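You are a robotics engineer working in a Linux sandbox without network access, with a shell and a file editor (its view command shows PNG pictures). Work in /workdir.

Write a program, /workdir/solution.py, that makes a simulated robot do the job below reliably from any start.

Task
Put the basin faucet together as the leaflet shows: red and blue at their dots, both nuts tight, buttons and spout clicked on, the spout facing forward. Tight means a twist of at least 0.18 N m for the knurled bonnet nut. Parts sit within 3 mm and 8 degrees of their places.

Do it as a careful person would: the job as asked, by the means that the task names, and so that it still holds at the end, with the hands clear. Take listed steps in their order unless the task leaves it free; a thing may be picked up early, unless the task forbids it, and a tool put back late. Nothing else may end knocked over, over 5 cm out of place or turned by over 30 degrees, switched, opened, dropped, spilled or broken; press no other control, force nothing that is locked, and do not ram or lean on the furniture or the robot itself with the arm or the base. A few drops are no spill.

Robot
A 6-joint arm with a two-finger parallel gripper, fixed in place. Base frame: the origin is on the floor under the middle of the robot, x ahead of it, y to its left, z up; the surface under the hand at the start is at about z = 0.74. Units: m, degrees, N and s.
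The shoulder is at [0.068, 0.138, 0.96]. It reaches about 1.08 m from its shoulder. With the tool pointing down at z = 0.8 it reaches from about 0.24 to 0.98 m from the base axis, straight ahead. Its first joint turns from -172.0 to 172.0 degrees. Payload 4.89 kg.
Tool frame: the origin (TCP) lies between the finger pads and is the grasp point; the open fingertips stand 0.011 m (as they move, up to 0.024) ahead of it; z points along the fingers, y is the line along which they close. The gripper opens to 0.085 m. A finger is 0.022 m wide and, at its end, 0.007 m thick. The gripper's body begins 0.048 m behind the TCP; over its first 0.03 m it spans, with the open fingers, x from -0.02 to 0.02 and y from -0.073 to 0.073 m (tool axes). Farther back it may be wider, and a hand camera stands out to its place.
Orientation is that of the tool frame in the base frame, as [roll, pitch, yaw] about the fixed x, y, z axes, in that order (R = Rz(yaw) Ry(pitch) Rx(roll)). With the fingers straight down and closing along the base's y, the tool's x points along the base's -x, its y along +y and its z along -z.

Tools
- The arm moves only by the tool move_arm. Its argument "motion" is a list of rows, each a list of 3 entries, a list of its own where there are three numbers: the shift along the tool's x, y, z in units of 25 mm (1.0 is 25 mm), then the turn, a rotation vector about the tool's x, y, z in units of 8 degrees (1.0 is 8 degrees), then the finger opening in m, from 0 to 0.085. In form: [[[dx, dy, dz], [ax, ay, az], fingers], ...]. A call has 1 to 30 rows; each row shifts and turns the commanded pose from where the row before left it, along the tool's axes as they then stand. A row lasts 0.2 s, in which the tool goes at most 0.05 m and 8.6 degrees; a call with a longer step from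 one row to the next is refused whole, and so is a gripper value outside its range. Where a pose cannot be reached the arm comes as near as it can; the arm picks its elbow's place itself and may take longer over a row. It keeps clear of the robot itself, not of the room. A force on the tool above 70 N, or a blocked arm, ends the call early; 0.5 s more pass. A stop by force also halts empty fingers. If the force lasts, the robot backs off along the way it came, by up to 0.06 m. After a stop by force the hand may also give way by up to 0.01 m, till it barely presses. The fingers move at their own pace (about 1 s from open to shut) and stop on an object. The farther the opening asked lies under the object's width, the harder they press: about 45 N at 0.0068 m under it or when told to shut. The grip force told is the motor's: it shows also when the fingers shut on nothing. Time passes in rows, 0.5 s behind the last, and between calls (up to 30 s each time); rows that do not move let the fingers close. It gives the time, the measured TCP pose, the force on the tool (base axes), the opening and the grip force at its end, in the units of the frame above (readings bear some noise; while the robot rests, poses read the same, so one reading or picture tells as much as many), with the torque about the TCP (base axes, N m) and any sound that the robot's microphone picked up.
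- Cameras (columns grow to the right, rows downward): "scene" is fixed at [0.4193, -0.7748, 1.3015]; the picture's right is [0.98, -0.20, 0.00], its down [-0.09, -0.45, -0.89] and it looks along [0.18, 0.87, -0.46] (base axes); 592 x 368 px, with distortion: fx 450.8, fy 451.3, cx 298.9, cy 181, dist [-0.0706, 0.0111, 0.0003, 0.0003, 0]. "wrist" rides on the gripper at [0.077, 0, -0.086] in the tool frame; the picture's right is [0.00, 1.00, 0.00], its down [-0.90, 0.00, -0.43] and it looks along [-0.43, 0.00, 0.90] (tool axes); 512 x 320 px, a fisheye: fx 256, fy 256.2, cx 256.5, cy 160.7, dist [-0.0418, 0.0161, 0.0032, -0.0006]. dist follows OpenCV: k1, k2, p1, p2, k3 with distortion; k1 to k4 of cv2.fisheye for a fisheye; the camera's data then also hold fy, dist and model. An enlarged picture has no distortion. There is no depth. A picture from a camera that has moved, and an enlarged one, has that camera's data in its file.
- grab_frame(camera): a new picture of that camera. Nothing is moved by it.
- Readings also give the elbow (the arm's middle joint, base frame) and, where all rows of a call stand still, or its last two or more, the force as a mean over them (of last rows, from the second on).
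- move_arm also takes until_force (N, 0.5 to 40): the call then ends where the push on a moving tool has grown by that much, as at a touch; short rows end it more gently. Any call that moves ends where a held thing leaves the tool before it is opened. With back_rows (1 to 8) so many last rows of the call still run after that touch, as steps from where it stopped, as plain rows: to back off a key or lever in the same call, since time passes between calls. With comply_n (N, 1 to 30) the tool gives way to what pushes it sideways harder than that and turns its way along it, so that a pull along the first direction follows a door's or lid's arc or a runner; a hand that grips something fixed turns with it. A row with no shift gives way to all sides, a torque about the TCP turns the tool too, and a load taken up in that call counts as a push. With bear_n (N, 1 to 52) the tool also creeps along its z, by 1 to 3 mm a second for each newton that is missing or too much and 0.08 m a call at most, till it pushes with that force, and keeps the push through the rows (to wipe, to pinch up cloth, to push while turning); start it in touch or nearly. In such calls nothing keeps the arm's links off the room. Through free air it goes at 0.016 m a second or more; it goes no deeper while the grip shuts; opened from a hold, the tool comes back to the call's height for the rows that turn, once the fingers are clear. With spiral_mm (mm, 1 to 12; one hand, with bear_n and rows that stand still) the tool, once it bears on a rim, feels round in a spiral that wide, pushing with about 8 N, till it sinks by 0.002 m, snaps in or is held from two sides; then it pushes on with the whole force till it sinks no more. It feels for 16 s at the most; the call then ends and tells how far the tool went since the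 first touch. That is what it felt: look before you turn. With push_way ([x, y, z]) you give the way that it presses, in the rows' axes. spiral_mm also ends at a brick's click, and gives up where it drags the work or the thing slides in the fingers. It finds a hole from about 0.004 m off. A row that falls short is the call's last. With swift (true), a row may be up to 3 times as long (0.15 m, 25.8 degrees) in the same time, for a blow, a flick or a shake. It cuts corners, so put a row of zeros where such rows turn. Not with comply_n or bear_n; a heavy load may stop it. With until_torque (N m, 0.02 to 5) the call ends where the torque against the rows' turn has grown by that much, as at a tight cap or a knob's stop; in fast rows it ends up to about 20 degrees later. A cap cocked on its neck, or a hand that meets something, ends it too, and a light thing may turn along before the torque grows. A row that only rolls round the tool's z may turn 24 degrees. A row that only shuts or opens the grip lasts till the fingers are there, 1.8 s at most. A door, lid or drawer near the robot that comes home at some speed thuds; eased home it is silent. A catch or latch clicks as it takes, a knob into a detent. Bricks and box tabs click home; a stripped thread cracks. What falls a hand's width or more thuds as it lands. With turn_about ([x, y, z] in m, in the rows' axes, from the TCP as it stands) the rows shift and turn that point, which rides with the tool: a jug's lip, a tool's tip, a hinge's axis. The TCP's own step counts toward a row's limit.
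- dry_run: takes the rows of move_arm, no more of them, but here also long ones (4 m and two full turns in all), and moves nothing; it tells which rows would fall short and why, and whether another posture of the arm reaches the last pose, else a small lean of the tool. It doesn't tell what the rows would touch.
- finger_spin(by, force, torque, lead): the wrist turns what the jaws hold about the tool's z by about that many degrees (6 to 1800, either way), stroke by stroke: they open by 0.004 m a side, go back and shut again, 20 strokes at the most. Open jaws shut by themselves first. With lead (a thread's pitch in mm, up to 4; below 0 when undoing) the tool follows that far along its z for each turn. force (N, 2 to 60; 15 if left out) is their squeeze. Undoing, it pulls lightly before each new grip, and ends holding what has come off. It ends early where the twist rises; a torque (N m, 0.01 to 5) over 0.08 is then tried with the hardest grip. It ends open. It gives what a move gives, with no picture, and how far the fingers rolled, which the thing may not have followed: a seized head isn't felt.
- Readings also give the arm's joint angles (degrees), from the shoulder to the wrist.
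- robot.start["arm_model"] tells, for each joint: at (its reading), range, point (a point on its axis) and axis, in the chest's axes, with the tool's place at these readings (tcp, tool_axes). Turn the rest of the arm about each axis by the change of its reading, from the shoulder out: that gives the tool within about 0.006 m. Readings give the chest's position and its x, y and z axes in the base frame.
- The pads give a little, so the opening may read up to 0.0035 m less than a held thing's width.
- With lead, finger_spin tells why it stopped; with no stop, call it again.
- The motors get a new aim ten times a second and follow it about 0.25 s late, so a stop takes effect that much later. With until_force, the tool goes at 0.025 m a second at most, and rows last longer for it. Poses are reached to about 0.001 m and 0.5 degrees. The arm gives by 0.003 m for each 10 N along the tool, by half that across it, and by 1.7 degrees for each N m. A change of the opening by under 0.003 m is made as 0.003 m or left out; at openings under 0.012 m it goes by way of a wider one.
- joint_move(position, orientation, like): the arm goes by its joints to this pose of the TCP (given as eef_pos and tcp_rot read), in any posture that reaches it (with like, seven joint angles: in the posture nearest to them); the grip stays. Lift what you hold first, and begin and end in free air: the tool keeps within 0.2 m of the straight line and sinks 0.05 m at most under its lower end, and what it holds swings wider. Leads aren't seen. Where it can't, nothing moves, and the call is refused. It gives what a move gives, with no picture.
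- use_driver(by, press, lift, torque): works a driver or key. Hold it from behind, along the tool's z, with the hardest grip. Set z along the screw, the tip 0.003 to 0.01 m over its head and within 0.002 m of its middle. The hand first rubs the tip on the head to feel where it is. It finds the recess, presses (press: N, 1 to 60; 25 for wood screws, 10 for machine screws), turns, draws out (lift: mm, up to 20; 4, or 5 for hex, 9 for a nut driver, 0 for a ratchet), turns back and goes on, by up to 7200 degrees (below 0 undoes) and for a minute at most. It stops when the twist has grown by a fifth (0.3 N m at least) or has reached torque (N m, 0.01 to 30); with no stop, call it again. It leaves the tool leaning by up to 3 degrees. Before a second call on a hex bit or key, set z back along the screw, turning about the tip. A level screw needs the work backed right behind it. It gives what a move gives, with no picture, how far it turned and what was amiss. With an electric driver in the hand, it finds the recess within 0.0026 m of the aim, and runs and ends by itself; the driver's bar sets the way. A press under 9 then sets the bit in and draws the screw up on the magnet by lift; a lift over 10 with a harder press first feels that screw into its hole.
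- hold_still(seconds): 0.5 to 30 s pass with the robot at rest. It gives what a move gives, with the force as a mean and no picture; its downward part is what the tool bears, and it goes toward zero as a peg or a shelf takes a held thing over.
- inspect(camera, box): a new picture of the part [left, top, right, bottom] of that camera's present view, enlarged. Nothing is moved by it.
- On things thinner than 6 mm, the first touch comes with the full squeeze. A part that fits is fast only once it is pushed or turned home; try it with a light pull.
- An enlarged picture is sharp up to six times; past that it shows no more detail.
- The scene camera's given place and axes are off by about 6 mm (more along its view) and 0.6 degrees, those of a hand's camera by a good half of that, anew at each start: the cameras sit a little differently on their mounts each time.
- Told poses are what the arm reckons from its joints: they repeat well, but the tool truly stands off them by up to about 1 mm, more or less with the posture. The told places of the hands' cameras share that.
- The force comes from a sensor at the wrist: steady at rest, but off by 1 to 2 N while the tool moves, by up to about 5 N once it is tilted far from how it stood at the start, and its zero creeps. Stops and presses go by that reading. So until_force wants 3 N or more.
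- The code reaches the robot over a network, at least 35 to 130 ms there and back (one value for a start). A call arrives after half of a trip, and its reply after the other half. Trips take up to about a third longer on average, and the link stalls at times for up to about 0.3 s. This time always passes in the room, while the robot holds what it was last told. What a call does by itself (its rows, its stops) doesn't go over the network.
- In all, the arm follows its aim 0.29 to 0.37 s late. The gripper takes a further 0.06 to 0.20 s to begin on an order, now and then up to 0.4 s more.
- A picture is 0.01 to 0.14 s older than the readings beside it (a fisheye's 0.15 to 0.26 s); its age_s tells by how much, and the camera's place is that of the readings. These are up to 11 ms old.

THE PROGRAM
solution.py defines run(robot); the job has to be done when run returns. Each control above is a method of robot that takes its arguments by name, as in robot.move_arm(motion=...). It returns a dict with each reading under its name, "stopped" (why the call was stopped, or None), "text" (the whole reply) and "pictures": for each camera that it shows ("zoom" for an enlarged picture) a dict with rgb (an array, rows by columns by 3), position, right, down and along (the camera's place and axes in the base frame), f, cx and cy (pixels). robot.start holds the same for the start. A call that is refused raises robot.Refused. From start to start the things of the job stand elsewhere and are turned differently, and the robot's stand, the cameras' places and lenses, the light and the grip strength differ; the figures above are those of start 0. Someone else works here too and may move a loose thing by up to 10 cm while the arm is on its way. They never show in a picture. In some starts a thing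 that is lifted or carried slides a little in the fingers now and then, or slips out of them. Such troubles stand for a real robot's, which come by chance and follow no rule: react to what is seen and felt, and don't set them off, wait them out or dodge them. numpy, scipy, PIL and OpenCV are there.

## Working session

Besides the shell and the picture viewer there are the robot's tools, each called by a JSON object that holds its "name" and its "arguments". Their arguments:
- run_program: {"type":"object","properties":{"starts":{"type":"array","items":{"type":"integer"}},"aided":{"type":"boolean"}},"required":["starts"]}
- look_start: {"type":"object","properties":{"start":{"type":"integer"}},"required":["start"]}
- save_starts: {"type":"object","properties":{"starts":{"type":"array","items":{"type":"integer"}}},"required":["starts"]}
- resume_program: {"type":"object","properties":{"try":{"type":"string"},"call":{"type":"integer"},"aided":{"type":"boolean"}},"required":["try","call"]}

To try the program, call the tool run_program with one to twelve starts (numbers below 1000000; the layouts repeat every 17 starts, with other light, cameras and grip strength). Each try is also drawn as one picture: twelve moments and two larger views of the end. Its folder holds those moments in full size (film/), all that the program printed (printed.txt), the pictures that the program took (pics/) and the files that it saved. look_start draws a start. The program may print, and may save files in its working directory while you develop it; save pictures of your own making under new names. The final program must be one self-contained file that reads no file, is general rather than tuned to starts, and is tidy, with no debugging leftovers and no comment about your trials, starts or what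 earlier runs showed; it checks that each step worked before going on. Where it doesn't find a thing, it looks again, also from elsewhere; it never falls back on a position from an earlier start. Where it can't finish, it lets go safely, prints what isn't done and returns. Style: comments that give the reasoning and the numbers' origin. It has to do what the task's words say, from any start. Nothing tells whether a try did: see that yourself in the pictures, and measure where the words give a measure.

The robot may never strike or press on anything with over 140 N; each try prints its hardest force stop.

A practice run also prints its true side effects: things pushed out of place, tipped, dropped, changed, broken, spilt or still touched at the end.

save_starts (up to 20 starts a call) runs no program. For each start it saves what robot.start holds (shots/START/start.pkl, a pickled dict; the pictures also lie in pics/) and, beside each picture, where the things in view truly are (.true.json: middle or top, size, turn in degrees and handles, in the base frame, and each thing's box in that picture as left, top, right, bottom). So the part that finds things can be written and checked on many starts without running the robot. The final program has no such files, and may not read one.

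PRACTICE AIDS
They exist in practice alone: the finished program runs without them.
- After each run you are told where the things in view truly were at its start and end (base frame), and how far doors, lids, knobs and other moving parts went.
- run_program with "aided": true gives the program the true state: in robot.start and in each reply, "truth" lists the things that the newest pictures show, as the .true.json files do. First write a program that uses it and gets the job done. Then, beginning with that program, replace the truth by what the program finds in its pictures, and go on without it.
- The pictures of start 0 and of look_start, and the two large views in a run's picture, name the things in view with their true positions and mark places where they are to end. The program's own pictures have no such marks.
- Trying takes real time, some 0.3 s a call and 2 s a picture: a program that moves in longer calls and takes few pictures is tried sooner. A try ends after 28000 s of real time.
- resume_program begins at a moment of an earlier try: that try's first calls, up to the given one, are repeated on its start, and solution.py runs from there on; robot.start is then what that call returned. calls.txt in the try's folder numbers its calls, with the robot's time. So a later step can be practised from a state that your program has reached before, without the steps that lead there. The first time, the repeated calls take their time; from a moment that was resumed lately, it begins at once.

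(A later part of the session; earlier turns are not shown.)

```bash
cd /workdir; cat src/a_geometry.py src/b_things.py
```

```text
"""Assemble the basin faucet of the leaflet with one arm and its hand camera.

Every thing is modelled by a few cylinders and boxes. The models are fitted to
pictures to find the things, to see how a part lies in the fingers and to check
that it sits; the same models keep the hand clear of what it must not touch.

Poses are 4 x 4 matrices in the robot's base frame, in metres. The sizes of the
things are in millimetres, measured in enlarged pictures and with the gripper.
"""
import contextlib
import functools
import itertools
from collections import namedtuple

import cv2
import numpy as np
from scipy.spatial import cKDTree
from scipy.spatial.transform import Rotation

MM = 0.001
TABLE = 0.74  # height of the work surface, as the task gives it
X, Y, Z = np.eye(3)


class Setback(Exception):
    """A step went wrong in a way that a fresh look and another try may mend."""


# ---------------------------------------------------------------- geometry

def unit(v):
    return v / (np.linalg.norm(v, axis=-1, keepdims=True) + 1e-12)


def pose(rotation=np.eye(3), position=(0, 0, 0)):
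    matrix = np.eye(4)
    matrix[:3, :3], matrix[:3, 3] = rotation, position
    return matrix


def shift(vector):
    return pose(position=vector)


def twist(motion):
    """The pose for six numbers: a shift, then a rotation vector in radians."""
    return pose(cv2.Rodrigues(np.array(motion[3:], float))[0], motion[:3])


def turn(axis, degrees):
    return twist(np.r_[0, 0, 0, axis * np.radians(degrees)])


def about(point, motion):
    """A turn carried out about a point instead of the origin."""
    return shift(point) @ motion @ shift(-point)


def untwist(matrix):
    return np.r_[matrix[:3, 3], Rotation.from_matrix(matrix[:3, :3]).as_rotvec()]


def inverse(matrix):
    return pose(matrix[:3, :3].T, -matrix[:3, :3].T @ matrix[:3, 3])


def carry(matrix, points):
    return points @ matrix[:3, :3].T + matrix[:3, 3]


def angle(a, b):
    return np.degrees(np.arccos(np.clip(unit(a) @ unit(b), -1, 1)))


def heading(vector):
    return np.degrees(np.arctan2(vector[1], vector[0]))


def skew_of(place, seat, period):
    """By how many degrees a pose is turned about z from a seat, for a thing that repeats with that period."""
    return period and (heading(place[:3, 0]) - heading(seat[:3, 0]) + period / 2) % period - period / 2


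def height_of(place):
    """How many mm a point or a pose lies over the table."""
    return ((place[2, 3] if place.ndim == 2 else place[2]) - TABLE) / MM


def axes_along(z):
    """Right-handed axes whose third is z."""
    x = unit(np.cross(Y if abs(z[1]) < 0.9 else X, z))
    return np.column_stack([x, np.cross(z, x), z])


def spaced(low, high, step):
    """Evenly spread values at most step apart that keep off both ends."""
    count = max(1, int(np.ceil((high - low) / step)))
    return low + (np.arange(count) + 0.5) * (high - low) / count


def circle(radius, step):
    """Unit vectors round the z axis, about step apart on a circle of that radius."""
    turns = spaced(0, 2 * np.pi, min(step / radius, np.pi / 4))
    return np.column_stack([np.cos(turns), np.sin(turns), 0 * turns])


# ------------------------------------------------------------------ solids

# What a pixel may show, as bits. Chrome counts as grey where it mirrors the
# ceiling or the walls; elsewhere it takes on the colour of the table.
GREEN, GREY, WOOD, BRASS, RED, BLUE, BLACK = (1 << bit for bit in range(7))

# radii is None for a box, else the radius at the lower and the upper end; rims
# tells which ends show an edge; bore is the radius of a hole along the axis.
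Solid = namedtuple("Solid", "frame half paint radii rims bore")


def bar(start, end, radius, paint, taper=0, rims=(0, 1), bore=0):
    """A cylinder, or with taper a cone that widens by so much, between two points."""
    start, end = np.array(start) * MM, np.array(end) * MM
    frame = pose(axes_along(unit(end - start)), (start + end) / 2)
    radii = np.array([radius, radius + taper]) * MM
    half = [radii.mean(), radii.mean(), np.linalg.norm(end - start) / 2]
    return Solid(frame, half, paint, radii, rims, bore * MM)


def drum(radius, low, high, paint, at=(0, 0), **details):
    return bar((*at, low), (*at, high), radius, paint, **details)


def box(xs, ys, zs, paint, rims=(0, 1)):
    low, high = np.sort([xs, ys, zs]).T * MM
    return Solid(shift((low + high) / 2), (high - low) / 2, paint, None, rims, 0)


def creases(solid, step):
    """Yield points on a solid's sharp edges, and the edges' directions there."""
    for end in solid.rims:
        height = Z * solid.half[2] * (2 * end - 1)
        if solid.radii is not None:
            for radius in filter(None, (solid.radii[end], solid.bore)):
                out = circle(radius, step)
                yield out * radius + height, np.cross(Z, out)
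            continue
        for axis, side in itertools.product((0, 1), (-1, 1)):
            way, out = np.eye(3)[axis], np.eye(3)[1 - axis] * side
            along = spaced(-solid.half[axis], solid.half[axis], step)[:, None]
            yield along * way + out * solid.half + height, 0 * along + way
    if solid.radii is None and len(solid.rims) == 2:
        along = spaced(-solid.half[2], solid.half[2], step)[:, None]
        for corner in itertools.product((-1, 1), (-1, 1), (0,)):
            yield along * Z + solid.half * corner, 0 * along + Z


def skin(solid, step=3 * MM):
    """Points all over a solid's surface."""
    ticks = [np.linspace(-h, h, int(2 * h / step) + 2) for h in solid.half]
    grid = np.stack(np.meshgrid(*ticks), -1).reshape(-1, 3)
    grid = grid[np.isclose(abs(grid), solid.half).any(1)]
    if solid.radii is not None:
        radius = np.interp(grid[:, 2], ticks[2][[0, -1]], solid.radii)
        reach = np.hypot(grid[:, 0], grid[:, 1]) + 1e-9
        side = np.isclose(abs(grid[:, :2]), solid.half[0]).any(1)
        grid[:, :2] *= np.where(side | (reach > radius), radius / reach, 1)[:, None]
    return carry(solid.frame, grid)


class Shape:
    """A union of solids in its own frame; grain is the spacing of its samples."""

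    def __init__(self, solids, grain=1.5):
        self.solids, self.grain = solids, grain * MM
        self.axes = np.array([s.frame[:3, :3] for s in solids])
        self.centres = np.array([s.frame[:3, 3] for s in solids])
        self.half = np.array([s.half for s in solids])
        self.round = np.array([s.radii is not None for s in solids])
        self.paint = np.array([s.paint for s in solids])
        self.bore = np.array([s.bore for s in solids])
        signs = np.array(list(itertools.product((-1, 1), repeat=3)))
        self.corners = np.vstack([carry(s.frame, signs * s.half) for s in solids])
        self.middle = (self.corners.min(0) + self.corners.max(0)) / 2
        self.radius = np.linalg.norm(self.corners - self.middle, axis=1).max()

    def skin(self):
        return np.vstack([skin(s) for s in self.solids])

    def creases(self):
        return [(carry(s.frame, points), ways @ s.frame[:3, :3].T)
                for s in self.solids for points, ways in creases(s, self.grain)]

    def edges(self, eye):
        """Points and directions of the creases and of the outline as seen from eye."""
        found = list(self.creases)
        for solid in self.solids:
            if solid.radii is None:
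                continue
            x, y, z = carry(inverse(solid.frame), eye)
            slope = np.diff(solid.radii)[0] / (2 * solid.half[2])
            # The outline of a cone is where its tangent plane holds the eye.
            cosine = (solid.half[0] + slope * z) / np.hypot(x, y)
            if abs(cosine) >= 1:
                continue
            along = spaced(-solid.half[2], solid.half[2], self.grain)[:, None]
            for side in np.arctan2(y, x) + np.arccos(cosine) * np.array([-1, 1]):
                out = np.array([np.cos(side), np.sin(side), 0])
                way = Z + slope * out
                found.append((carry(solid.frame, out * solid.half[0] + along * way),
                              0 * along + solid.frame[:3, :3] @ unit(way)))
        return found

    def distance(self, points):
        """How far each point lies outside the shape (inside: below zero)."""
        local = abs((points - self.centres[:, None]) @ self.axes)
        flat = local[self.round]
        flat[..., 0], flat[..., 1] = np.hypot(flat[..., 0], flat[..., 1]), 0
        local[self.round] = flat
        over = local - self.half[:, None]
        outside = np.linalg.norm(np.maximum(over, 0), axis=-1)
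        return (outside + np.minimum(over.max(-1), 0)).min(0)

    def cast(self, eye, rays, grow=0.0):
        """How far each ray goes till it meets the grown shape (inf: never), and which solid."""
        start = (eye - self.centres[:, None]) @ self.axes
        way = rays @ self.axes + 1e-12
        half = np.maximum(self.half[:, None] + grow, 1e-5)
        middle, spread = -start / way, half / abs(way)
        # For a cylinder one circle takes the place of the two pairs of side planes.
        o, d = start[self.round, :, :2], way[self.round, :, :2]
        speed = (d * d).sum(-1, keepdims=True)
        nearest = -(o * d).sum(-1, keepdims=True) / speed
        room = half[self.round, :, :1] ** 2 - ((o + nearest * d) ** 2).sum(-1, keepdims=True)
        middle[self.round, :, :2] = nearest
        spread[self.round, :, :2] = np.sign(room) * np.sqrt(abs(room) / speed)
        enter, leave = (middle - spread).max(-1), (middle + spread).min(-1)
        depth = np.where((enter < leave) & (enter > 0), enter, np.inf)
        return depth.min(0), depth.argmin(0)

    def surface(self, points, solid):
        """The normals at points on these solids, and whether each lies in a bore."""
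        local = np.einsum("ni,nij->nj", points - self.centres[solid], self.axes[solid])
        face = (abs(local) - self.half[solid]).argmax(1)
        reach = np.hypot(local[:, 0], local[:, 1])
        normals = np.eye(3)[face] * np.sign(local)
        side = self.round[solid] & (reach > self.half[solid, 0] - 1e-6)
        normals[side] = unit(local[side] * [1, 1, 0])
        return np.einsum("nij,nj->ni", self.axes[solid], normals), reach < self.bore[solid]


class Body(namedtuple("Body", "shape pose")):
    """A shape at a place."""

    def at(self, place):
        return Body(self.shape, place)

    def middle(self):
        return carry(self.pose, self.shape.middle)

    def skin(self):
        return carry(self.pose, self.shape.skin)

    def distance(self, points):
        return self.shape.distance(carry(inverse(self.pose), points))

    def cast(self, eye, rays, grow=0.0):
        return self.shape.cast(carry(inverse(self.pose), eye), rays @ self.pose[:3, :3], grow)


def first_hit(bodies, eye, rays, grow):
    """How far each ray goes till it meets one of the bodies."""
    depth = np.full(len(rays), np.inf)
    for body in bodies:
        aside = np.linalg.norm(np.cross(body.middle() - eye, rays), axis=1)
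        near = aside < body.shape.radius + grow
        if near.any():
            depth[near] = np.minimum(depth[near], body.cast(eye, rays[near], grow)[0])
    return depth


# -------------------------------------------------------------- the things
# Each part has its origin in the middle of its foot and z along its axis.

# A line in a part on which both pads can bear, the part's width across it, and
# the steps in degrees in which the closing direction can go round that line.
Hold = namedtuple("Hold", "start end width step")


class Part(Shape):
    """A piece of the kit.

    mark is the paint by which it is first noticed and the size of that patch;
    period is the turn about z after which it is the same again (0: it is round);
    fingertips is their height on it in the working grip, from above on the first hold.
    """

    def __init__(self, solids, mark, period, holds, fingertips, grain=1):
        super().__init__(solids, grain)
        self.mark, self.size, self.period, self.fingertips = mark[0], mark[1] * MM, period, fingertips * MM
        self.holds = [Hold(np.array(a) * MM, np.array(b) * MM, width * MM, step) for a, b, width, step in holds]


def upright_hold(low, high, width, step=15):
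    return (0, 0, low), (0, 0, high), width, step


def bevelled(radius, low, high, bevel, paint, rims=(0, 1), at=(0, 0), bore=0, underbore=0):
    """A cylinder whose upper edge is cut off at 45 degrees, with the holes in its top and its foot."""
    return [drum(radius, low, high - bevel, paint, at, rims=rims, bore=underbore),
            drum(radius, high - bevel, high, paint, at, taper=-bevel, rims=(1,), bore=bore)]


def cartridge(colour):
    """A body with a coloured band, a neck, a square stem for the handle and a pin for the button."""
    solids = [drum(9.9, 0, 4.3, 0, rims=(0,)), drum(9.9, 4.3, 16.2, colour), drum(9.9, 16.2, 20.7, BRASS, rims=(1,)),
              *bevelled(7, 20.7, 37.1, 1.3, BRASS), box((-4.4, 4.4), (-4.4, 4.4), (37.1, 52.3), BRASS),
              *bevelled(2.9, 52.3, 60, 1.5, BRASS)]
    return Part(solids, (BRASS, 16), 90, [upright_hold(38, 52, 8.8, 90), upright_hold(1, 20, 19.8)], 39)


def handle():
    """A square hub with a square hole and four arms that end in knobs."""
    solids = [box((-10.3, 10.3), (-10.3, 10.3), (0, 15.4), GREY)._replace(bore=5.5 * MM),
              box((-5, 5), (-5, 5), (14, 15.4), 0, rims=(1,))]
    for way in (X, Y, -X, -Y):
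        a, b, c, d, e = (reach * way + 8 * Z for reach in (10, 20.3, 23, 25.5, 28.4))
        solids += [bar(a, b, 3.6, GREY, rims=()), bar(b, c, 3.4, GREY, taper=2.1, rims=()),
                   bar(c, d, 5.5, GREY), bar(d, e, 5.5, GREY, taper=-3, rims=(1,))]
    return Part(solids, (GREY, 40), 90, [upright_hold(5.5, 10.5, 56.8, 90)], 2)


def spout():
    """A tube that rises from its socket, runs 98 mm along x and turns down to the nozzle."""
    quarter = np.linspace(0, np.pi / 2, 5)
    line = ([(0, 0, 26.8)] + [(25.7 - 25.7 * np.cos(a), 0, 61.5 + 25.7 * np.sin(a)) for a in quarter]
            + [(82.1 + 15.7 * np.sin(a), 0, 71.5 + 15.7 * np.cos(a)) for a in quarter] + [(97.8, 0, 55.3)])
    solids = [*bevelled(14.8, 0, 26.8, 3.2, GREY, underbore=11.6), drum(12.1, 43.7, 55.3, GREY, at=(97.8, 0)),
              *(bar(a, b, 11.3, GREY, rims=()) for a, b in zip(line, line[1:]))]
    holds = [upright_hold(31, 66, 22.6, 180), upright_hold(31, 66, 22.6), ((23, 0, 87.2), (84, 0, 87.2), 22.6, 15)]
    return Part(solids, (GREY, 23), 360, holds, 36, grain=2)


# The base has x from the left socket to the right one and its front at -y.
SOCKETS = ((-100, 0), (100, 0))
DOTS = ((-100, -38), (100, -38))
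POST, GUIDE = (0, -6), (0, 27)


def base():
    solids = [box((-150, 150), (-44.5, 44.5), (0, 20), WOOD, rims=()),
              box((-128, 128), (-30, 36), (20, 30), GREY, rims=()),
              box((-172, 172), (-11, 11), (0, 6), 0, rims=()),
              drum(16, 30, 34, 0, at=POST, rims=()), *bevelled(9, 34, 60, 2, BRASS, at=POST, rims=(1,)),
              drum(6.7, 30, 53.6, 0, at=GUIDE, rims=(1,))]
    for socket, dot in zip(SOCKETS, DOTS):
        solids += [*bevelled(14.3, 30, 54.4, 0.9, BRASS, rims=(), at=socket, bore=12),
                   drum(4.6, 20, 21, RED | BLUE, at=dot, rims=(1,))]
    return Shape(solids, grain=1)


BASE = base()
HOLDER = (-83.5, 0)  # where the lift rod stands on the spout rest
REST = Shape([box((-94.6, 94.6), (-29.8, 29.8), (0, 11.5), WOOD),
              box((27.8, 57), (-21.8, 21.8), (11.5, 55.2), WOOD, rims=(1,)),
              drum(8.1, 11.5, 32, GREY, at=HOLDER, rims=(1,)), drum(9.1, 11.5, 29.5, GREY, at=(-55.5, 0), rims=(1,))],
             grain=3)
CARTRIDGE = {colour: cartridge(colour) for colour in (RED, BLUE)}
BUTTON = {colour: Part(bevelled(9, 0, 10.8, 2.1, colour), (colour, 18), 0, [upright_hold(0, 8.7, 18)], 2)
          for colour in (RED, BLUE)}
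NUT = Part([drum(17.7, 0, 12, BRASS, rims=(0,), bore=14.5), drum(17.7, 12, 15.4, BRASS, rims=(1,), bore=7.6)],
           (BRASS, 36), 0, [upright_hold(0, 15.4, 36.4)], 3, grain=1.5)
COVER = Part(bevelled(21.9, 0, 40.2, 2, GREY, bore=7.7, underbore=19.5), (GREY, 40), 0,
             [upright_hold(0, 38, 43.7)], 22, grain=1.5)
HANDLE = handle()
SEAL = Part([drum(15.5, 0, 8, BLACK, bore=9.5)], (BLACK, 30), 0, [upright_hold(0, 8, 31)], 1.5)
SPOUT = spout()
SPAN = np.array([0.049, 0, 0.087])  # the middle of the spout's level run
ROD = Part([drum(2.3, 0, 67, GREY, rims=(0,)), *bevelled(6.9, 67, 81.3, 2.2, GREY)], (GREY, 14), 0,
           [upright_hold(67, 79, 13.7)], 64)

# Large things come first: once found, they explain patches that small ones might be taken for.
KIT = {"spout": SPOUT, "lift rod": ROD, "hot cover": COVER, "cold cover": COVER, "hot nut": NUT, "cold nut": NUT,
       "hot cartridge": CARTRIDGE[RED], "cold cartridge": CARTRIDGE[BLUE], "hot button": BUTTON[RED],
       "cold button": BUTTON[BLUE], "seal": SEAL, "hot handle": HANDLE, "cold handle": HANDLE}


def squeezed_seal(closing):
    """The seal as it looks between pads that close along this direction: 24 mm wide, but as long as before."""
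    return Shape([drum(12, 0, 8, BLACK, at=side * np.cross(closing, Z)[:2], bore=6) for side in (-3.5, 3.5)])


PADS = Shape([box((-10.6, 10.6), (side * 42.5, side * 44.2), (-25.7, 11.7), 0) for side in (-1, 1)], grain=1)


def fingertip(width):
    """How far the fingertips stand ahead of the TCP; they swing on links 57 mm long."""
    return 0.011 + 0.94 * (np.sqrt(0.0571 ** 2 - (width / 2 - 0.0049) ** 2) - 0.043)


@functools.lru_cache
def gripper(width):
    """The gripper in the tool frame: two wedge-shaped fingers, knuckles, links, palm, coupling, camera and wrist."""
    half, tip = width / 2 / MM, fingertip(width) / MM
    span = max(half + 31, 64)
    limbs = [(x, half, half + thickness, tip - 37, tip - back)
             for x, thickness, back in ((11, 7.5, 0), (7.5, 15, 3), (9, 20, 10), (11, 25, 22))]
    limbs += [(14, half, half + 30, tip - 50, tip - 36), (20, 8, span, -50, tip - 50)]
    return Shape([*(box((-x, x), (side * inner, side * outer), zs, 0) for x, inner, outer, *zs in limbs for side in (-1, 1)),
                  box((-20, 20), (-span, span), (-100, -48), 0), drum(42, -150, -70, 0),
                  box((30, 105), (-22, 22), (-135, -72), 0), drum(45, -290, -150, 0)])


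FINGER_CORNERS = 64  # so many of the gripper's corners, the first, belong to its fingers
```

```bash
cd /workdir; cat src/c_vision.py src/d_search.py
```

```text
# ------------------------------------------------------------------ vision

# Where each paint lies in the plane of log(red / green) and log(blue / green),
# counted from the table's own colour so that the light's cast drops out. Light
# and shade stretch each paint from a point to a line.
PAINT_LINES = {GREEN: ((-0.15, 0.02), (0.02, 0)), GREY: ((0.02, 0.21), (0.25, 0.02)),
               WOOD: ((0.38, -0.1), (0.56, -0.4)), BRASS: ((0.22, -0.45), (0.5, -1.4)),
               RED: ((0.95, 0), (1.5, 0)), BLUE: ((-0.2, 0.45), (-0.6, 0.66))}


def tones(rgb, blur):
    """Log brightness and the two log colour ratios of each pixel."""
    logs = np.log(cv2.GaussianBlur(rgb.astype(np.float32), (0, 0), blur) + 4)
    return np.dstack([logs.mean(2), logs[..., 0] - logs[..., 1], logs[..., 2] - logs[..., 1]])


def table_colour(pictures):
    """The colour ratios of the table: the most common among the greenish pixels."""
    ratios = np.vstack([tones(p["rgb"], 1)[::4, ::4, 1:].reshape(-1, 2) for p in pictures])
    ratios = ratios[(ratios < -0.04).all(1)]
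    colour = np.median(ratios, 0)
    for _ in range(4):
        colour = ratios[np.linalg.norm(ratios - colour, axis=1) < 0.06].mean(0)
    return colour


def camera_pose(picture):
    axes = np.column_stack([picture[key] for key in ("right", "down", "along")])
    return pose(Rotation.from_matrix(axes).as_matrix(), picture["position"])


class Lens:
    """What the pictures of the hand camera share: its error of mounting and its colour cast."""

    def __init__(self, green):
        self.mount, self.green = np.eye(4), green


class View:
    """An enlarged picture, which is a plain pinhole picture, with the hand that shows in it."""

    def __init__(self, picture, lens, tool, width):
        self.told, self.lens = camera_pose(picture), lens
        self.f, self.centre = picture["f"], np.array([picture["cx"], picture["cy"]])
        self.size = np.array(picture["rgb"].shape[1::-1])
        self.hand = Body(Shape(gripper(round(width + 0.002, 3)).solids[:-2]), tool)
        # Chrome often differs from the table in colour alone, so colour counts double.
        self.tones = tones(picture["rgb"], 0.8) * np.float32([1, 2, 2])
        smooth = tones(picture["rgb"], 1.1)
        ratios, gaps = smooth[..., 1:] - np.float32(lens.green), []
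        for a, b in np.float32(list(PAINT_LINES.values())):
            share = np.clip((ratios - a) @ (b - a) / ((b - a) @ (b - a)), 0, 1)
            gaps.append(np.linalg.norm(ratios - a - share[..., None] * (b - a), axis=2))
        self.paint = np.uint8(list(PAINT_LINES))[np.argmin(gaps, 0)]
        # Black rubber is about a third as bright as the table; what is tinged green may be mere shadow.
        green = self.paint == GREEN
        level = np.median(smooth[green, 0] if green.any() else smooth[..., 0])
        self.paint[(self.paint & (GREEN | GREY) > 0) & (smooth[..., 0] < level - 0.55 - 0.15 * green)] |= BLACK
        coarse = np.stack(np.meshgrid(*(spaced(0, size, 6) for size in self.size)), -1)
        depth = self.hand.cast(self.eye, self.rays(coarse.reshape(-1, 2)), 1.5 * MM)[0]
        hidden = np.uint8(np.isfinite(depth)).reshape(coarse.shape[:2])
        self.paint[cv2.resize(hidden, self.size, interpolation=cv2.INTER_NEAREST) > 0] = 0

    @property
    def pose(self):
        return self.told @ self.lens.mount

    @property
    def eye(self):
        return self.pose[:3, 3]

    def pixels(self, points):
        local = carry(inverse(self.pose), points)
        return self.centre + self.f * local[..., :2] / np.maximum(local[..., 2:], 1e-3)

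    def rays(self, pixels):
        return unit(np.c_[(pixels - self.centre) / self.f, np.ones(len(pixels))]) @ self.pose[:3, :3].T

    def within(self, pixels):
        return ((pixels >= 1) & (pixels <= self.size - 2)).all(-1)

    def shows(self, points, others):
        """Which points lie in the picture, clear of the hand and of the other bodies."""
        rays = points - self.eye
        depth = first_hit([self.hand, *others], self.eye, unit(rays), 1 * MM)
        return self.within(self.pixels(points)) & (depth > np.linalg.norm(rays, axis=1) - 2 * MM)

    def paint_at(self, points):
        """The paint bits that the picture shows at these points; 0 outside it or behind the hand."""
        pixels = self.pixels(points)
        column, row = np.moveaxis(np.clip(pixels + 0.5, 0, self.size - 1).astype(int), -1, 0)
        return self.paint[row, column] * self.within(pixels)


def paint_template(view, body, others):
    """Points on a body and on the table round it, with the paints that they should show."""
    eye, middle, shape = view.eye, body.middle(), body.shape
    step = max(shape.grain, shape.radius / 40)
    ticks = spaced(-shape.radius - 4 * step, shape.radius + 4 * step, step)
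    grid = np.stack(np.meshgrid(ticks, ticks, [0]), -1).reshape(-1, 3)
    rays = unit(middle + grid @ axes_along(unit(middle - eye)).T - eye)
    depth, solid = body.cast(eye, rays)
    hit = np.isfinite(depth)
    points = eye + rays[hit] * depth[hit, None]
    normals, hollow = shape.surface(carry(inverse(body.pose), points), solid[hit])
    normals = normals @ body.pose[:3, :3].T
    mirrored = rays[hit, 2] - 2 * (rays[hit] * normals).sum(1) * normals[:, 2]
    paints = shape.paint[solid[hit]]
    telling = (paints > 0) & ~hollow & ((paints != GREY) | (mirrored > 0.2)) & view.shows(points, others)
    gap = cv2.distanceTransform(np.uint8(~hit).reshape(len(ticks), -1), cv2.DIST_L2, 3).ravel()
    rim = rays[(gap > 1.5) & (gap < 3.5)]
    rim = eye + rim[np.isinf(first_hit(others, eye, rim, 2 * MM))] * np.linalg.norm(middle - eye)
    return np.vstack([points[telling], rim]), np.r_[paints[telling], np.full(len(rim), GREEN)]


def paint_match(views, body, others, shifts=np.zeros((1, 3))):
    """How well the colours fit the body, from 0 to 1, for each of these shifts of it.

    Every paint of the body has to fit, however little there is of it, and so has
    the table round it: the result is the geometric mean over them. A paint that
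    can't be seen at all counts against the body, unseen table doesn't.
    """
    groups = [GREEN, *sorted(set(body.shape.paint) - {0})]
    good, count = np.ones((len(groups), len(shifts))), np.full((len(groups), len(shifts)), 4.0)
    good[0] = 4
    for view in views:
        points, paints = paint_template(view, body, others)
        for index, paint in enumerate(groups):
            some = points[paints == paint]
            seen = view.paint_at(some[::len(some) // 80 + 1, None] + shifts)
            weight = len(some) / max(1, len(seen))
            count[index] += weight * (seen > 0).sum(0)
            good[index] += weight * (seen & paint > 0).sum(0)
    return np.exp(np.log(good / count).mean(0))


def edge_samples(view, body, others, reach):
    """The body's visible edges and the steps of tone that the picture shows across them.

    Returns the points, the direction across each, and for each a row of offsets
    up to reach with the strength (0 to 1) of a step at that offset.
    """
    eye = view.eye
    found = body.shape.edges(carry(inverse(body.pose), eye))
    points = carry(body.pose, np.vstack([points for points, _ in found]))
    ways = np.vstack([ways for _, ways in found]) @ body.pose[:3, :3].T
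    rays, depth = unit(points - eye), np.linalg.norm(points - eye, axis=1)
    across = np.cross(ways, rays)
    keep = ((np.linalg.norm(across, axis=1) > 0.3) & view.shows(points, others)
            & (body.cast(eye, rays, -0.4 * MM)[0] > depth - 1 * MM))
    points, ways, across = points[keep], ways[keep], unit(across[keep])
    if not keep.any():
        return points, across, np.zeros((0, 1)), np.zeros((0, 1))
    step = max(depth.mean() / view.f, reach / 14)
    offsets = np.arange(-round(reach / step) - 2, round(reach / step) + 3) * step
    # Three rows side by side along the edge: steps that run another way wash out.
    profile = 0
    for along in (-0.7 * MM, 0, 0.7 * MM):
        row = (points + along * ways)[:, None] + offsets[:, None] * across[:, None]
        profile += cv2.remap(view.tones, np.float32(view.pixels(row)), None, cv2.INTER_LINEAR,
                             borderMode=cv2.BORDER_REPLICATE) / 3
    rise = np.linalg.norm(profile[:, 2:] - profile[:, :-2], axis=2)
    left, peak, right = rise[:, :-2], rise[:, 1:-1], rise[:, 2:]
    summit = (peak > left) & (peak >= right)
    between = summit * (left - right) / np.minimum(2 * (left - 2 * peak + right), -1e-6)
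    # A step of 0.08, some four times the grain of a poor picture, counts half.
    return points, across, offsets[2:-2] + between * step, summit * peak ** 2 / (peak ** 2 + 0.08 ** 2)


def edge_match(views, body, others):
    """The share of the body's visible edges that the pictures bear out."""
    support = [[]]
    for view in views:
        _, _, offsets, strength = edge_samples(view, body, others, 1.5 * MM)
        spread = np.hypot(0.3 * MM, 0.7 * np.linalg.norm(body.middle() - view.eye) / view.f)
        support.append((strength * np.exp(-0.5 * (offsets / spread) ** 2)).max(1))
    return np.concatenate(support).sum() / (sum(map(len, support)) + 10)


def freedom(shifts, turns, axes=np.eye(3)):
    """The ways in which a fit may move a body: how far (mm, degrees) along and about these axes."""
    scales = np.r_[np.multiply(shifts, MM), np.radians(turns)]
    return (np.kron(np.eye(2), axes) * scales)[:, scales > 0]


ON_TABLE = freedom((5, 5, 0), (0, 0, 10))
ANY_WAY = freedom((5, 5, 5), (10, 10, 10))


def fit(views, body, others, free, reach, mount_free=np.zeros((6, 0))):
    """Move the body, by about reach at most, till its edges lie on those of the pictures.

    Chrome and threads show many false edges. So each point is drawn to all steps
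    near it, the less the farther they are, and that nearness narrows round by round.
    With mount_free the camera's mounting is fitted too, on the body and on the
    open pads: only things at two distances tell a tilt of it from a shift.
    """
    if not views:
        return body
    lens = views[0].lens
    last = np.hypot(0.15 * MM, 0.6 * np.mean([np.linalg.norm(body.middle() - v.eye) / v.f for v in views]))
    total = np.zeros(free.shape[1] + mount_free.shape[1])
    for spreads in np.geomspace(max(reach / 2, last), last, 16).reshape(4, 4):
        middle, rows = body.middle(), []
        pads = [(view, Body(PADS, view.hand.pose)) for view in views[:3] if mount_free.size]
        for view, subject in [(view, body) for view in views] + pads:
            points, across, offsets, strength = edge_samples(view, subject, others, 2.5 * spreads[0])
            moved = np.c_[across, np.cross(points - middle, across)] @ free * (subject is body)
            local, normal = carry(inverse(view.pose), points), across @ view.pose[:3, :3]
            slopes = np.c_[moved, -np.c_[normal, np.cross(local, normal)] @ mount_free]
            rows.append((slopes, offsets, strength))
        change = 0 * total
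        for spread in spreads:
            # The points' errors are far from independent, so each counts a tenth
            # against the wish to move no farther than free suggests.
            matrix, vector = np.eye(len(total)), -total
            for slopes, offsets, strength in rows:
                pull = strength * np.exp(-0.5 * ((offsets - (slopes @ change)[:, None]) / spread) ** 2)
                pull *= 0.1 / spread ** 2 / (pull.sum(1, keepdims=True) + 0.2)
                matrix += slopes.T * pull.sum(1) @ slopes
                vector = vector + slopes.T @ (pull * offsets).sum(1)
            change = np.linalg.solve(matrix, vector)
        total += change
        own, mount = np.split(change, [free.shape[1]])
        body = body.at(about(middle, twist(free @ own)) @ body.pose)
        lens.mount = lens.mount @ twist(mount_free @ mount)
    return body


# ------------------------------------------------------------ finding things

CELL = 4 * MM  # the maps of the table have cells this wide


def square(centre, reach, step=CELL):
    """A level grid of points round a centre, as rows by columns by 3."""
    ticks = np.arange(-round(reach / step), round(reach / step) + 1) * step
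    return centre + np.stack(np.meshgrid(ticks, ticks, [0]), -1)[:, :, 0]


def disc(diameter):
    cells = int(diameter / CELL) | 1
    return cv2.getStructuringElement(cv2.MORPH_ELLIPSE, (cells, cells))


def paint_share(views, points, paint):
    """For each point, the share of the views that show this paint there."""
    seen = np.array([view.paint_at(points) for view in views])
    return np.float32((seen & paint > 0).sum(0) / ((seen > 0).sum(0) + 0.5))


def footprint(bodies, grid, margin):
    """Which cells of a grid lie under the bodies, or within margin of that."""
    mask = np.zeros(grid.shape[:2], np.uint8)
    for body in bodies:
        for solid in body.shape.corners.reshape(-1, 8, 3):
            cells = (carry(body.pose, solid) - grid[0, 0])[:, :2] / CELL
            cv2.fillConvexPoly(mask, cv2.convexHull(np.int32(cells.round())), 1)
    return cv2.dilate(mask, disc(2 * margin)) > 0


def peaks(score, grid, apart, count):
    """The best points of a map that lie so far apart, down to a quarter of the very best."""
    score, found = score.copy(), []
    least = max(score.max() / 4, 0.02)
    while len(found) < count and score.max() > least:
        found.append(grid[np.unravel_index(score.argmax(), score.shape)])
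        score[np.linalg.norm(grid - found[-1], axis=-1) < apart] = 0
    return found


def patches(views, grid, paint, size, allowed, count):
    """Where patches of a paint, about size across, lie on the grid's level."""
    share = paint_share(views, grid, paint) * allowed
    inner, outer = (cv2.GaussianBlur(share, (0, 0), factor * size / CELL) for factor in (0.3, 1))
    return peaks((inner - outer) * allowed, grid, 0.8 * size, count)


def best_views(views, point, count=5):
    """The views that show a point, those that show it largest first."""
    showing = [view for view in views if view.paint_at(point)]
    return sorted(showing, key=lambda view: np.linalg.norm(point - view.eye) / view.f)[:count]


def best_shift(views, body, others, shifts):
    """The body at the shift where the colours fit best, and how well they do."""
    scores = paint_match(views, body, others, shifts)
    # The top is flat where colour can't tell, so take the middle of it.
    top = shifts[scores > 0.99 * scores.max()].mean(0)
    return scores.max(), body.at(shift(top) @ body.pose)


def resting(shape, attitude, point, floor=TABLE):
    """The shape in that attitude with its middle over a point and its lowest spot on the floor."""
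    middle, lowest = carry(attitude, shape.middle), carry(attitude, shape.skin)[:, 2].min()
    return Body(shape, shift([point[0] - middle[0], point[1] - middle[1], floor - lowest]) @ attitude)


def search(views, shape, spots, attitudes, reach, others):
    """Try the attitudes at each spot and up to reach from it; the results, best first."""
    shifts = square(np.zeros(3), reach, max(reach / 10, 1.5 * MM)).reshape(-1, 3)
    found = [best_shift(best_views(views, spot), resting(shape, attitude, spot), others, shifts)
             for spot in spots for attitude in attitudes]
    return sorted(found, key=lambda result: -result[0])


def yaws(span, step):
    return [turn(Z, degrees) for degrees in np.arange(0, span, step)]


def quality(views, body, others):
    """How well the pictures bear a body out, by colours and edges together; 0 to 1.

    A pose that lies deeper in the table than a fit can err counts for less.
    """
    sunk = TABLE - body.skin()[::5, 2].min()
    likeness = np.sqrt(paint_match(views, body, others)[0] * edge_match(views, body, others))
    return likeness * np.interp(sunk, (3 * MM, 20 * MM), (1, 0))


# A thing that is where the model has it scores 0.5 to 0.9, and look-alikes stay under 0.5. Wide
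# views show small parts poorly, so there even a faint likeness is worth a closer look.
FAINT, LIKELY, SURE = 0.31, 0.45, 0.6


def best_of(results):
    """The best among pairs of a quality and a body."""
    return max(results, key=lambda result: result[0], default=(0, None))


def best_fit(views, guesses, others, free, reach):
    """Fit each guess; the quality and the body of the best."""
    fitted = [fit(views, guess, others, free, reach) for guess in guesses]
    return best_of((quality(views, body, others), body) for body in fitted)


def upright(body):
    return body.pose[2, 2] > np.cos(np.radians(12))


def refit(views, guesses, others, reach=3 * MM):
    """Like best_fit for guesses of one attitude; what stands flat on the table is kept so."""
    flat = abs(guesses[0].pose[2, 2]) > 0.9999 and abs(guesses[0].skin()[:, 2].min() - TABLE) < 0.1 * MM
    return best_fit(views, guesses, others, ON_TABLE if flat else ANY_WAY, reach)


def fallen_attitudes(part):
    """How a part may have come to rest other than upright, in groups that are tried as one."""
    lying = [yaw @ turn(Y, 90) @ turn(Z, 45) for yaw in yaws(360, 20)]
    return [lying, [turn(X, 180)]] if part in (NUT, COVER, *BUTTON.values()) else [lying]


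def find_part(views, part, spots, others, fallen):
    """The quality and the body of the best fit of a small part at any of the spots."""
    standing = [] if part is ROD else [yaws(part.period or 1, 15)]
    found = []
    for spot, attitudes in itertools.product(spots, standing + fallen_attitudes(part) * fallen):
        near = best_views(views, spot)
        guesses = search(near, part, [spot], attitudes, max(0.012, 0.8 * part.radius * fallen), others)
        # Colour tells little about the turn of a square stem, so the edges have to choose among several.
        if guesses[0][0] > 0.25:
            found.append(refit(near, [body for _, body in guesses[:3:2] + guesses[1::3][:2]], others))
    return best_of(found)


def find_rest(views, table, others):
    spots = patches(views, table.grid + 0.012 * Z, WOOD, 0.08, table.top & ~footprint(others, table.grid, 0.01), 2)
    guesses = search(views, REST, spots, yaws(360, 15), 0.06, others)
    return best_fit(views, [body for _, body in guesses[:3]], others, ON_TABLE, 0.01)


def base_guess(views, table):
    """The base, from two patches of brass on wood that lie as far apart as its sockets."""
    wood = cv2.blur(paint_share(views, table.grid + 0.02 * Z, WOOD), (25, 25)) > 0.1
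    spots = patches(views, table.grid + 0.045 * Z, BRASS, 0.026, table.top & wood, 12)
    return best_of(result for left, right in itertools.permutations(spots, 2)
                   if abs(np.linalg.norm(right - left) - (SOCKETS[1][0] - SOCKETS[0][0]) * MM) < 0.02
                   for result in search(views, BASE, [(left + right) / 2],
                                        [turn(Z, heading(right - left) + more) for more in (-3, 0, 3)], 0.012, []))


def calibrate(views, base):
    """Fit the base together with the camera's mounting, which is off by about 3 mm and 0.3 degrees."""
    # The colours tell how far each view sees the base aside: what turns with the hand is the camera's share.
    slopes, asides = [], []
    for view in views:
        across = view.pose[:3, :2].T
        seen = best_shift([view], base, [], square(np.zeros(3), 0.015, MM).reshape(-1, 3)[:, :2] @ across)[1]
        slopes.append(np.c_[across[:, :2], -np.eye(2)])
        asides.append(across @ (seen.middle() - base.middle()))
    own, mount = np.linalg.lstsq(np.vstack(slopes), np.concatenate(asides), rcond=None)[0].reshape(2, 2)
    base, views[0].lens.mount = base.at(shift([*own, 0]) @ base.pose), views[0].lens.mount @ shift([*mount, 0])
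    for reach in (5 * MM, 3 * MM, 1.5 * MM):
        base = fit(views, base, [], ON_TABLE, reach, freedom((3, 3, 3), (0.4, 0.4, 0.4)))
    return base


def grey_streaks(views, points, others):
    """For each point of a lattice, the share of the views that show a narrow grey streak there."""
    grey, seen = np.zeros((2, *points.shape[:3]), np.float32)
    for view in views:
        # Grey areas much wider than the tube are the leaflet, the plate or a cover; they tell nothing.
        size = int(0.034 * view.f / np.linalg.norm(points.mean((0, 1, 2)) - view.eye)) | 1
        dull = np.float32((view.paint & GREY > 0) | (view.paint == 0))
        kernel = cv2.getStructuringElement(cv2.MORPH_ELLIPSE, (size + 8, size + 8))
        telling = (cv2.dilate(np.uint8(cv2.blur(dull, (size, size)) > 0.85), kernel) == 0) & (view.paint > 0)
        # The streak lies on the tube's upper side, some 5 mm over its axis.
        pixels = np.float32(view.pixels(points + 5 * MM * Z)).reshape(-1, points.shape[2], 2)
        for total, layer in ((grey, dull * telling), (seen, np.float32(telling))):
            layer = cv2.GaussianBlur(layer, (0, 0), size / 10)
            total += cv2.remap(layer, pixels, None, cv2.INTER_LINEAR).reshape(total.shape)
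    volume = grey / np.maximum(seen, 3)
    for body in others:
        near = np.linalg.norm(points - body.middle(), axis=-1) < body.shape.radius
        volume[near] *= body.distance(points[near]) > 5 * MM
    return volume


def spout_guesses(views, table, centre, others, count):
    """Poses of the spout, which may lie any way up, in which its tube runs through grey streaks."""
    points = square(np.r_[centre[:2], TABLE], 0.22) + np.arange(0, 0.14, CELL)[:, None, None, None] * Z
    # A streak that under a third of the views show counts against a pose; the table does so firmly.
    volume = grey_streaks(views, points, others) * table.at(table.top, points) - 0.3
    volume[:2] = -1
    stretches = [(s.frame, spaced(-s.half[2], s.half[2], 0.012)) for s in SPOUT.solids if s.half[2] > 3 * MM]
    axis = np.vstack([carry(frame, along[:, None] * Z) for frame, along in stretches] + [[0, 0, 0], [0.098, 0, 0.044]])
    ways = np.vstack([0 * along[:, None] + frame[:3, 2] for frame, along in stretches] + [-Z, -Z])

    def score(rotations, places):
        cells = ((axis - SPAN) @ rotations.swapaxes(-1, -2) + places[..., None, :] - points[0, 0, 0]) / CELL
        column, row, level = np.moveaxis(np.clip(cells + 0.5, 0, np.array(volume.shape[::-1]) - 1).astype(int), -1, 0)
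        # Upright stretches mirror the table and tell nothing; the two end faces show when they face up.
        rise = rotations[..., 2, :] @ ways.T
        weights = np.c_[1.05 - rise[:, :-2] ** 2, 2 * np.maximum(rise[:, -2:], 0)]
        afloat = np.maximum(level.min(-1) * CELL - 0.025, 0)
        return (weights * volume[level, row, column]).sum(-1) - 200 * afloat

    # Try many turns about the likeliest points, then let the best of them climb.
    spots = peaks(volume + 0.3, points, 0.012, 60)
    if not spots:
        return []
    random = np.random.default_rng(0)
    turns = Rotation.random(6000, random).as_matrix()
    rotations = np.vstack([turns[np.argsort(-score(turns, spot))[:10]] for spot in spots])
    places = np.repeat(spots, 10, axis=0)
    scores = score(rotations, places)
    for size in np.geomspace(1, 0.15, 200):
        nudges = random.normal(0, size, (len(places), 6))
        tried = Rotation.from_rotvec(0.15 * nudges[:, :3]).as_matrix() @ rotations, places + 5 * MM * nudges[:, 3:]
        new = score(*tried)
        better = new > scores
        rotations[better], places[better], scores[better] = tried[0][better], tried[1][better], new[better]
    guesses = []
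    for index in np.argsort(-scores):
        place = pose(rotations[index], places[index]) @ shift(-SPAN)
        if len(guesses) < count and all(abs(carry(place, axis) - carry(g.pose, axis)).max() > 0.012 for g in guesses):
            guesses.append(Body(SPOUT, place))
    return guesses


def find_spout(views, table, centre, others):
    """The quality and the body of the best fit of the spout near a point."""
    found = best_fit(views, spout_guesses(views, table, centre, others, 10), others, ANY_WAY, 6 * MM)
    if found[1] is None:
        return found
    # Of a standing spout only the level run shows as a streak, so try every way to hang the rest from that.
    guesses = []
    for flip, swing in itertools.product((0, 180), range(0, 360, 10)):
        guess = found[1].at(found[1].pose @ about(SPAN, turn(Z, flip) @ turn(X, swing)))
        skin = guess.skin()[::7]
        if abs(skin[:, 2].min() - TABLE) < 0.02 and min(body.distance(skin).min() for body in others) > -0.01:
            guesses.append(fit(views, guess, others, ANY_WAY, 12 * MM))
    return best_fit(views, [found[1], *guesses], others, ANY_WAY, 4 * MM)
```

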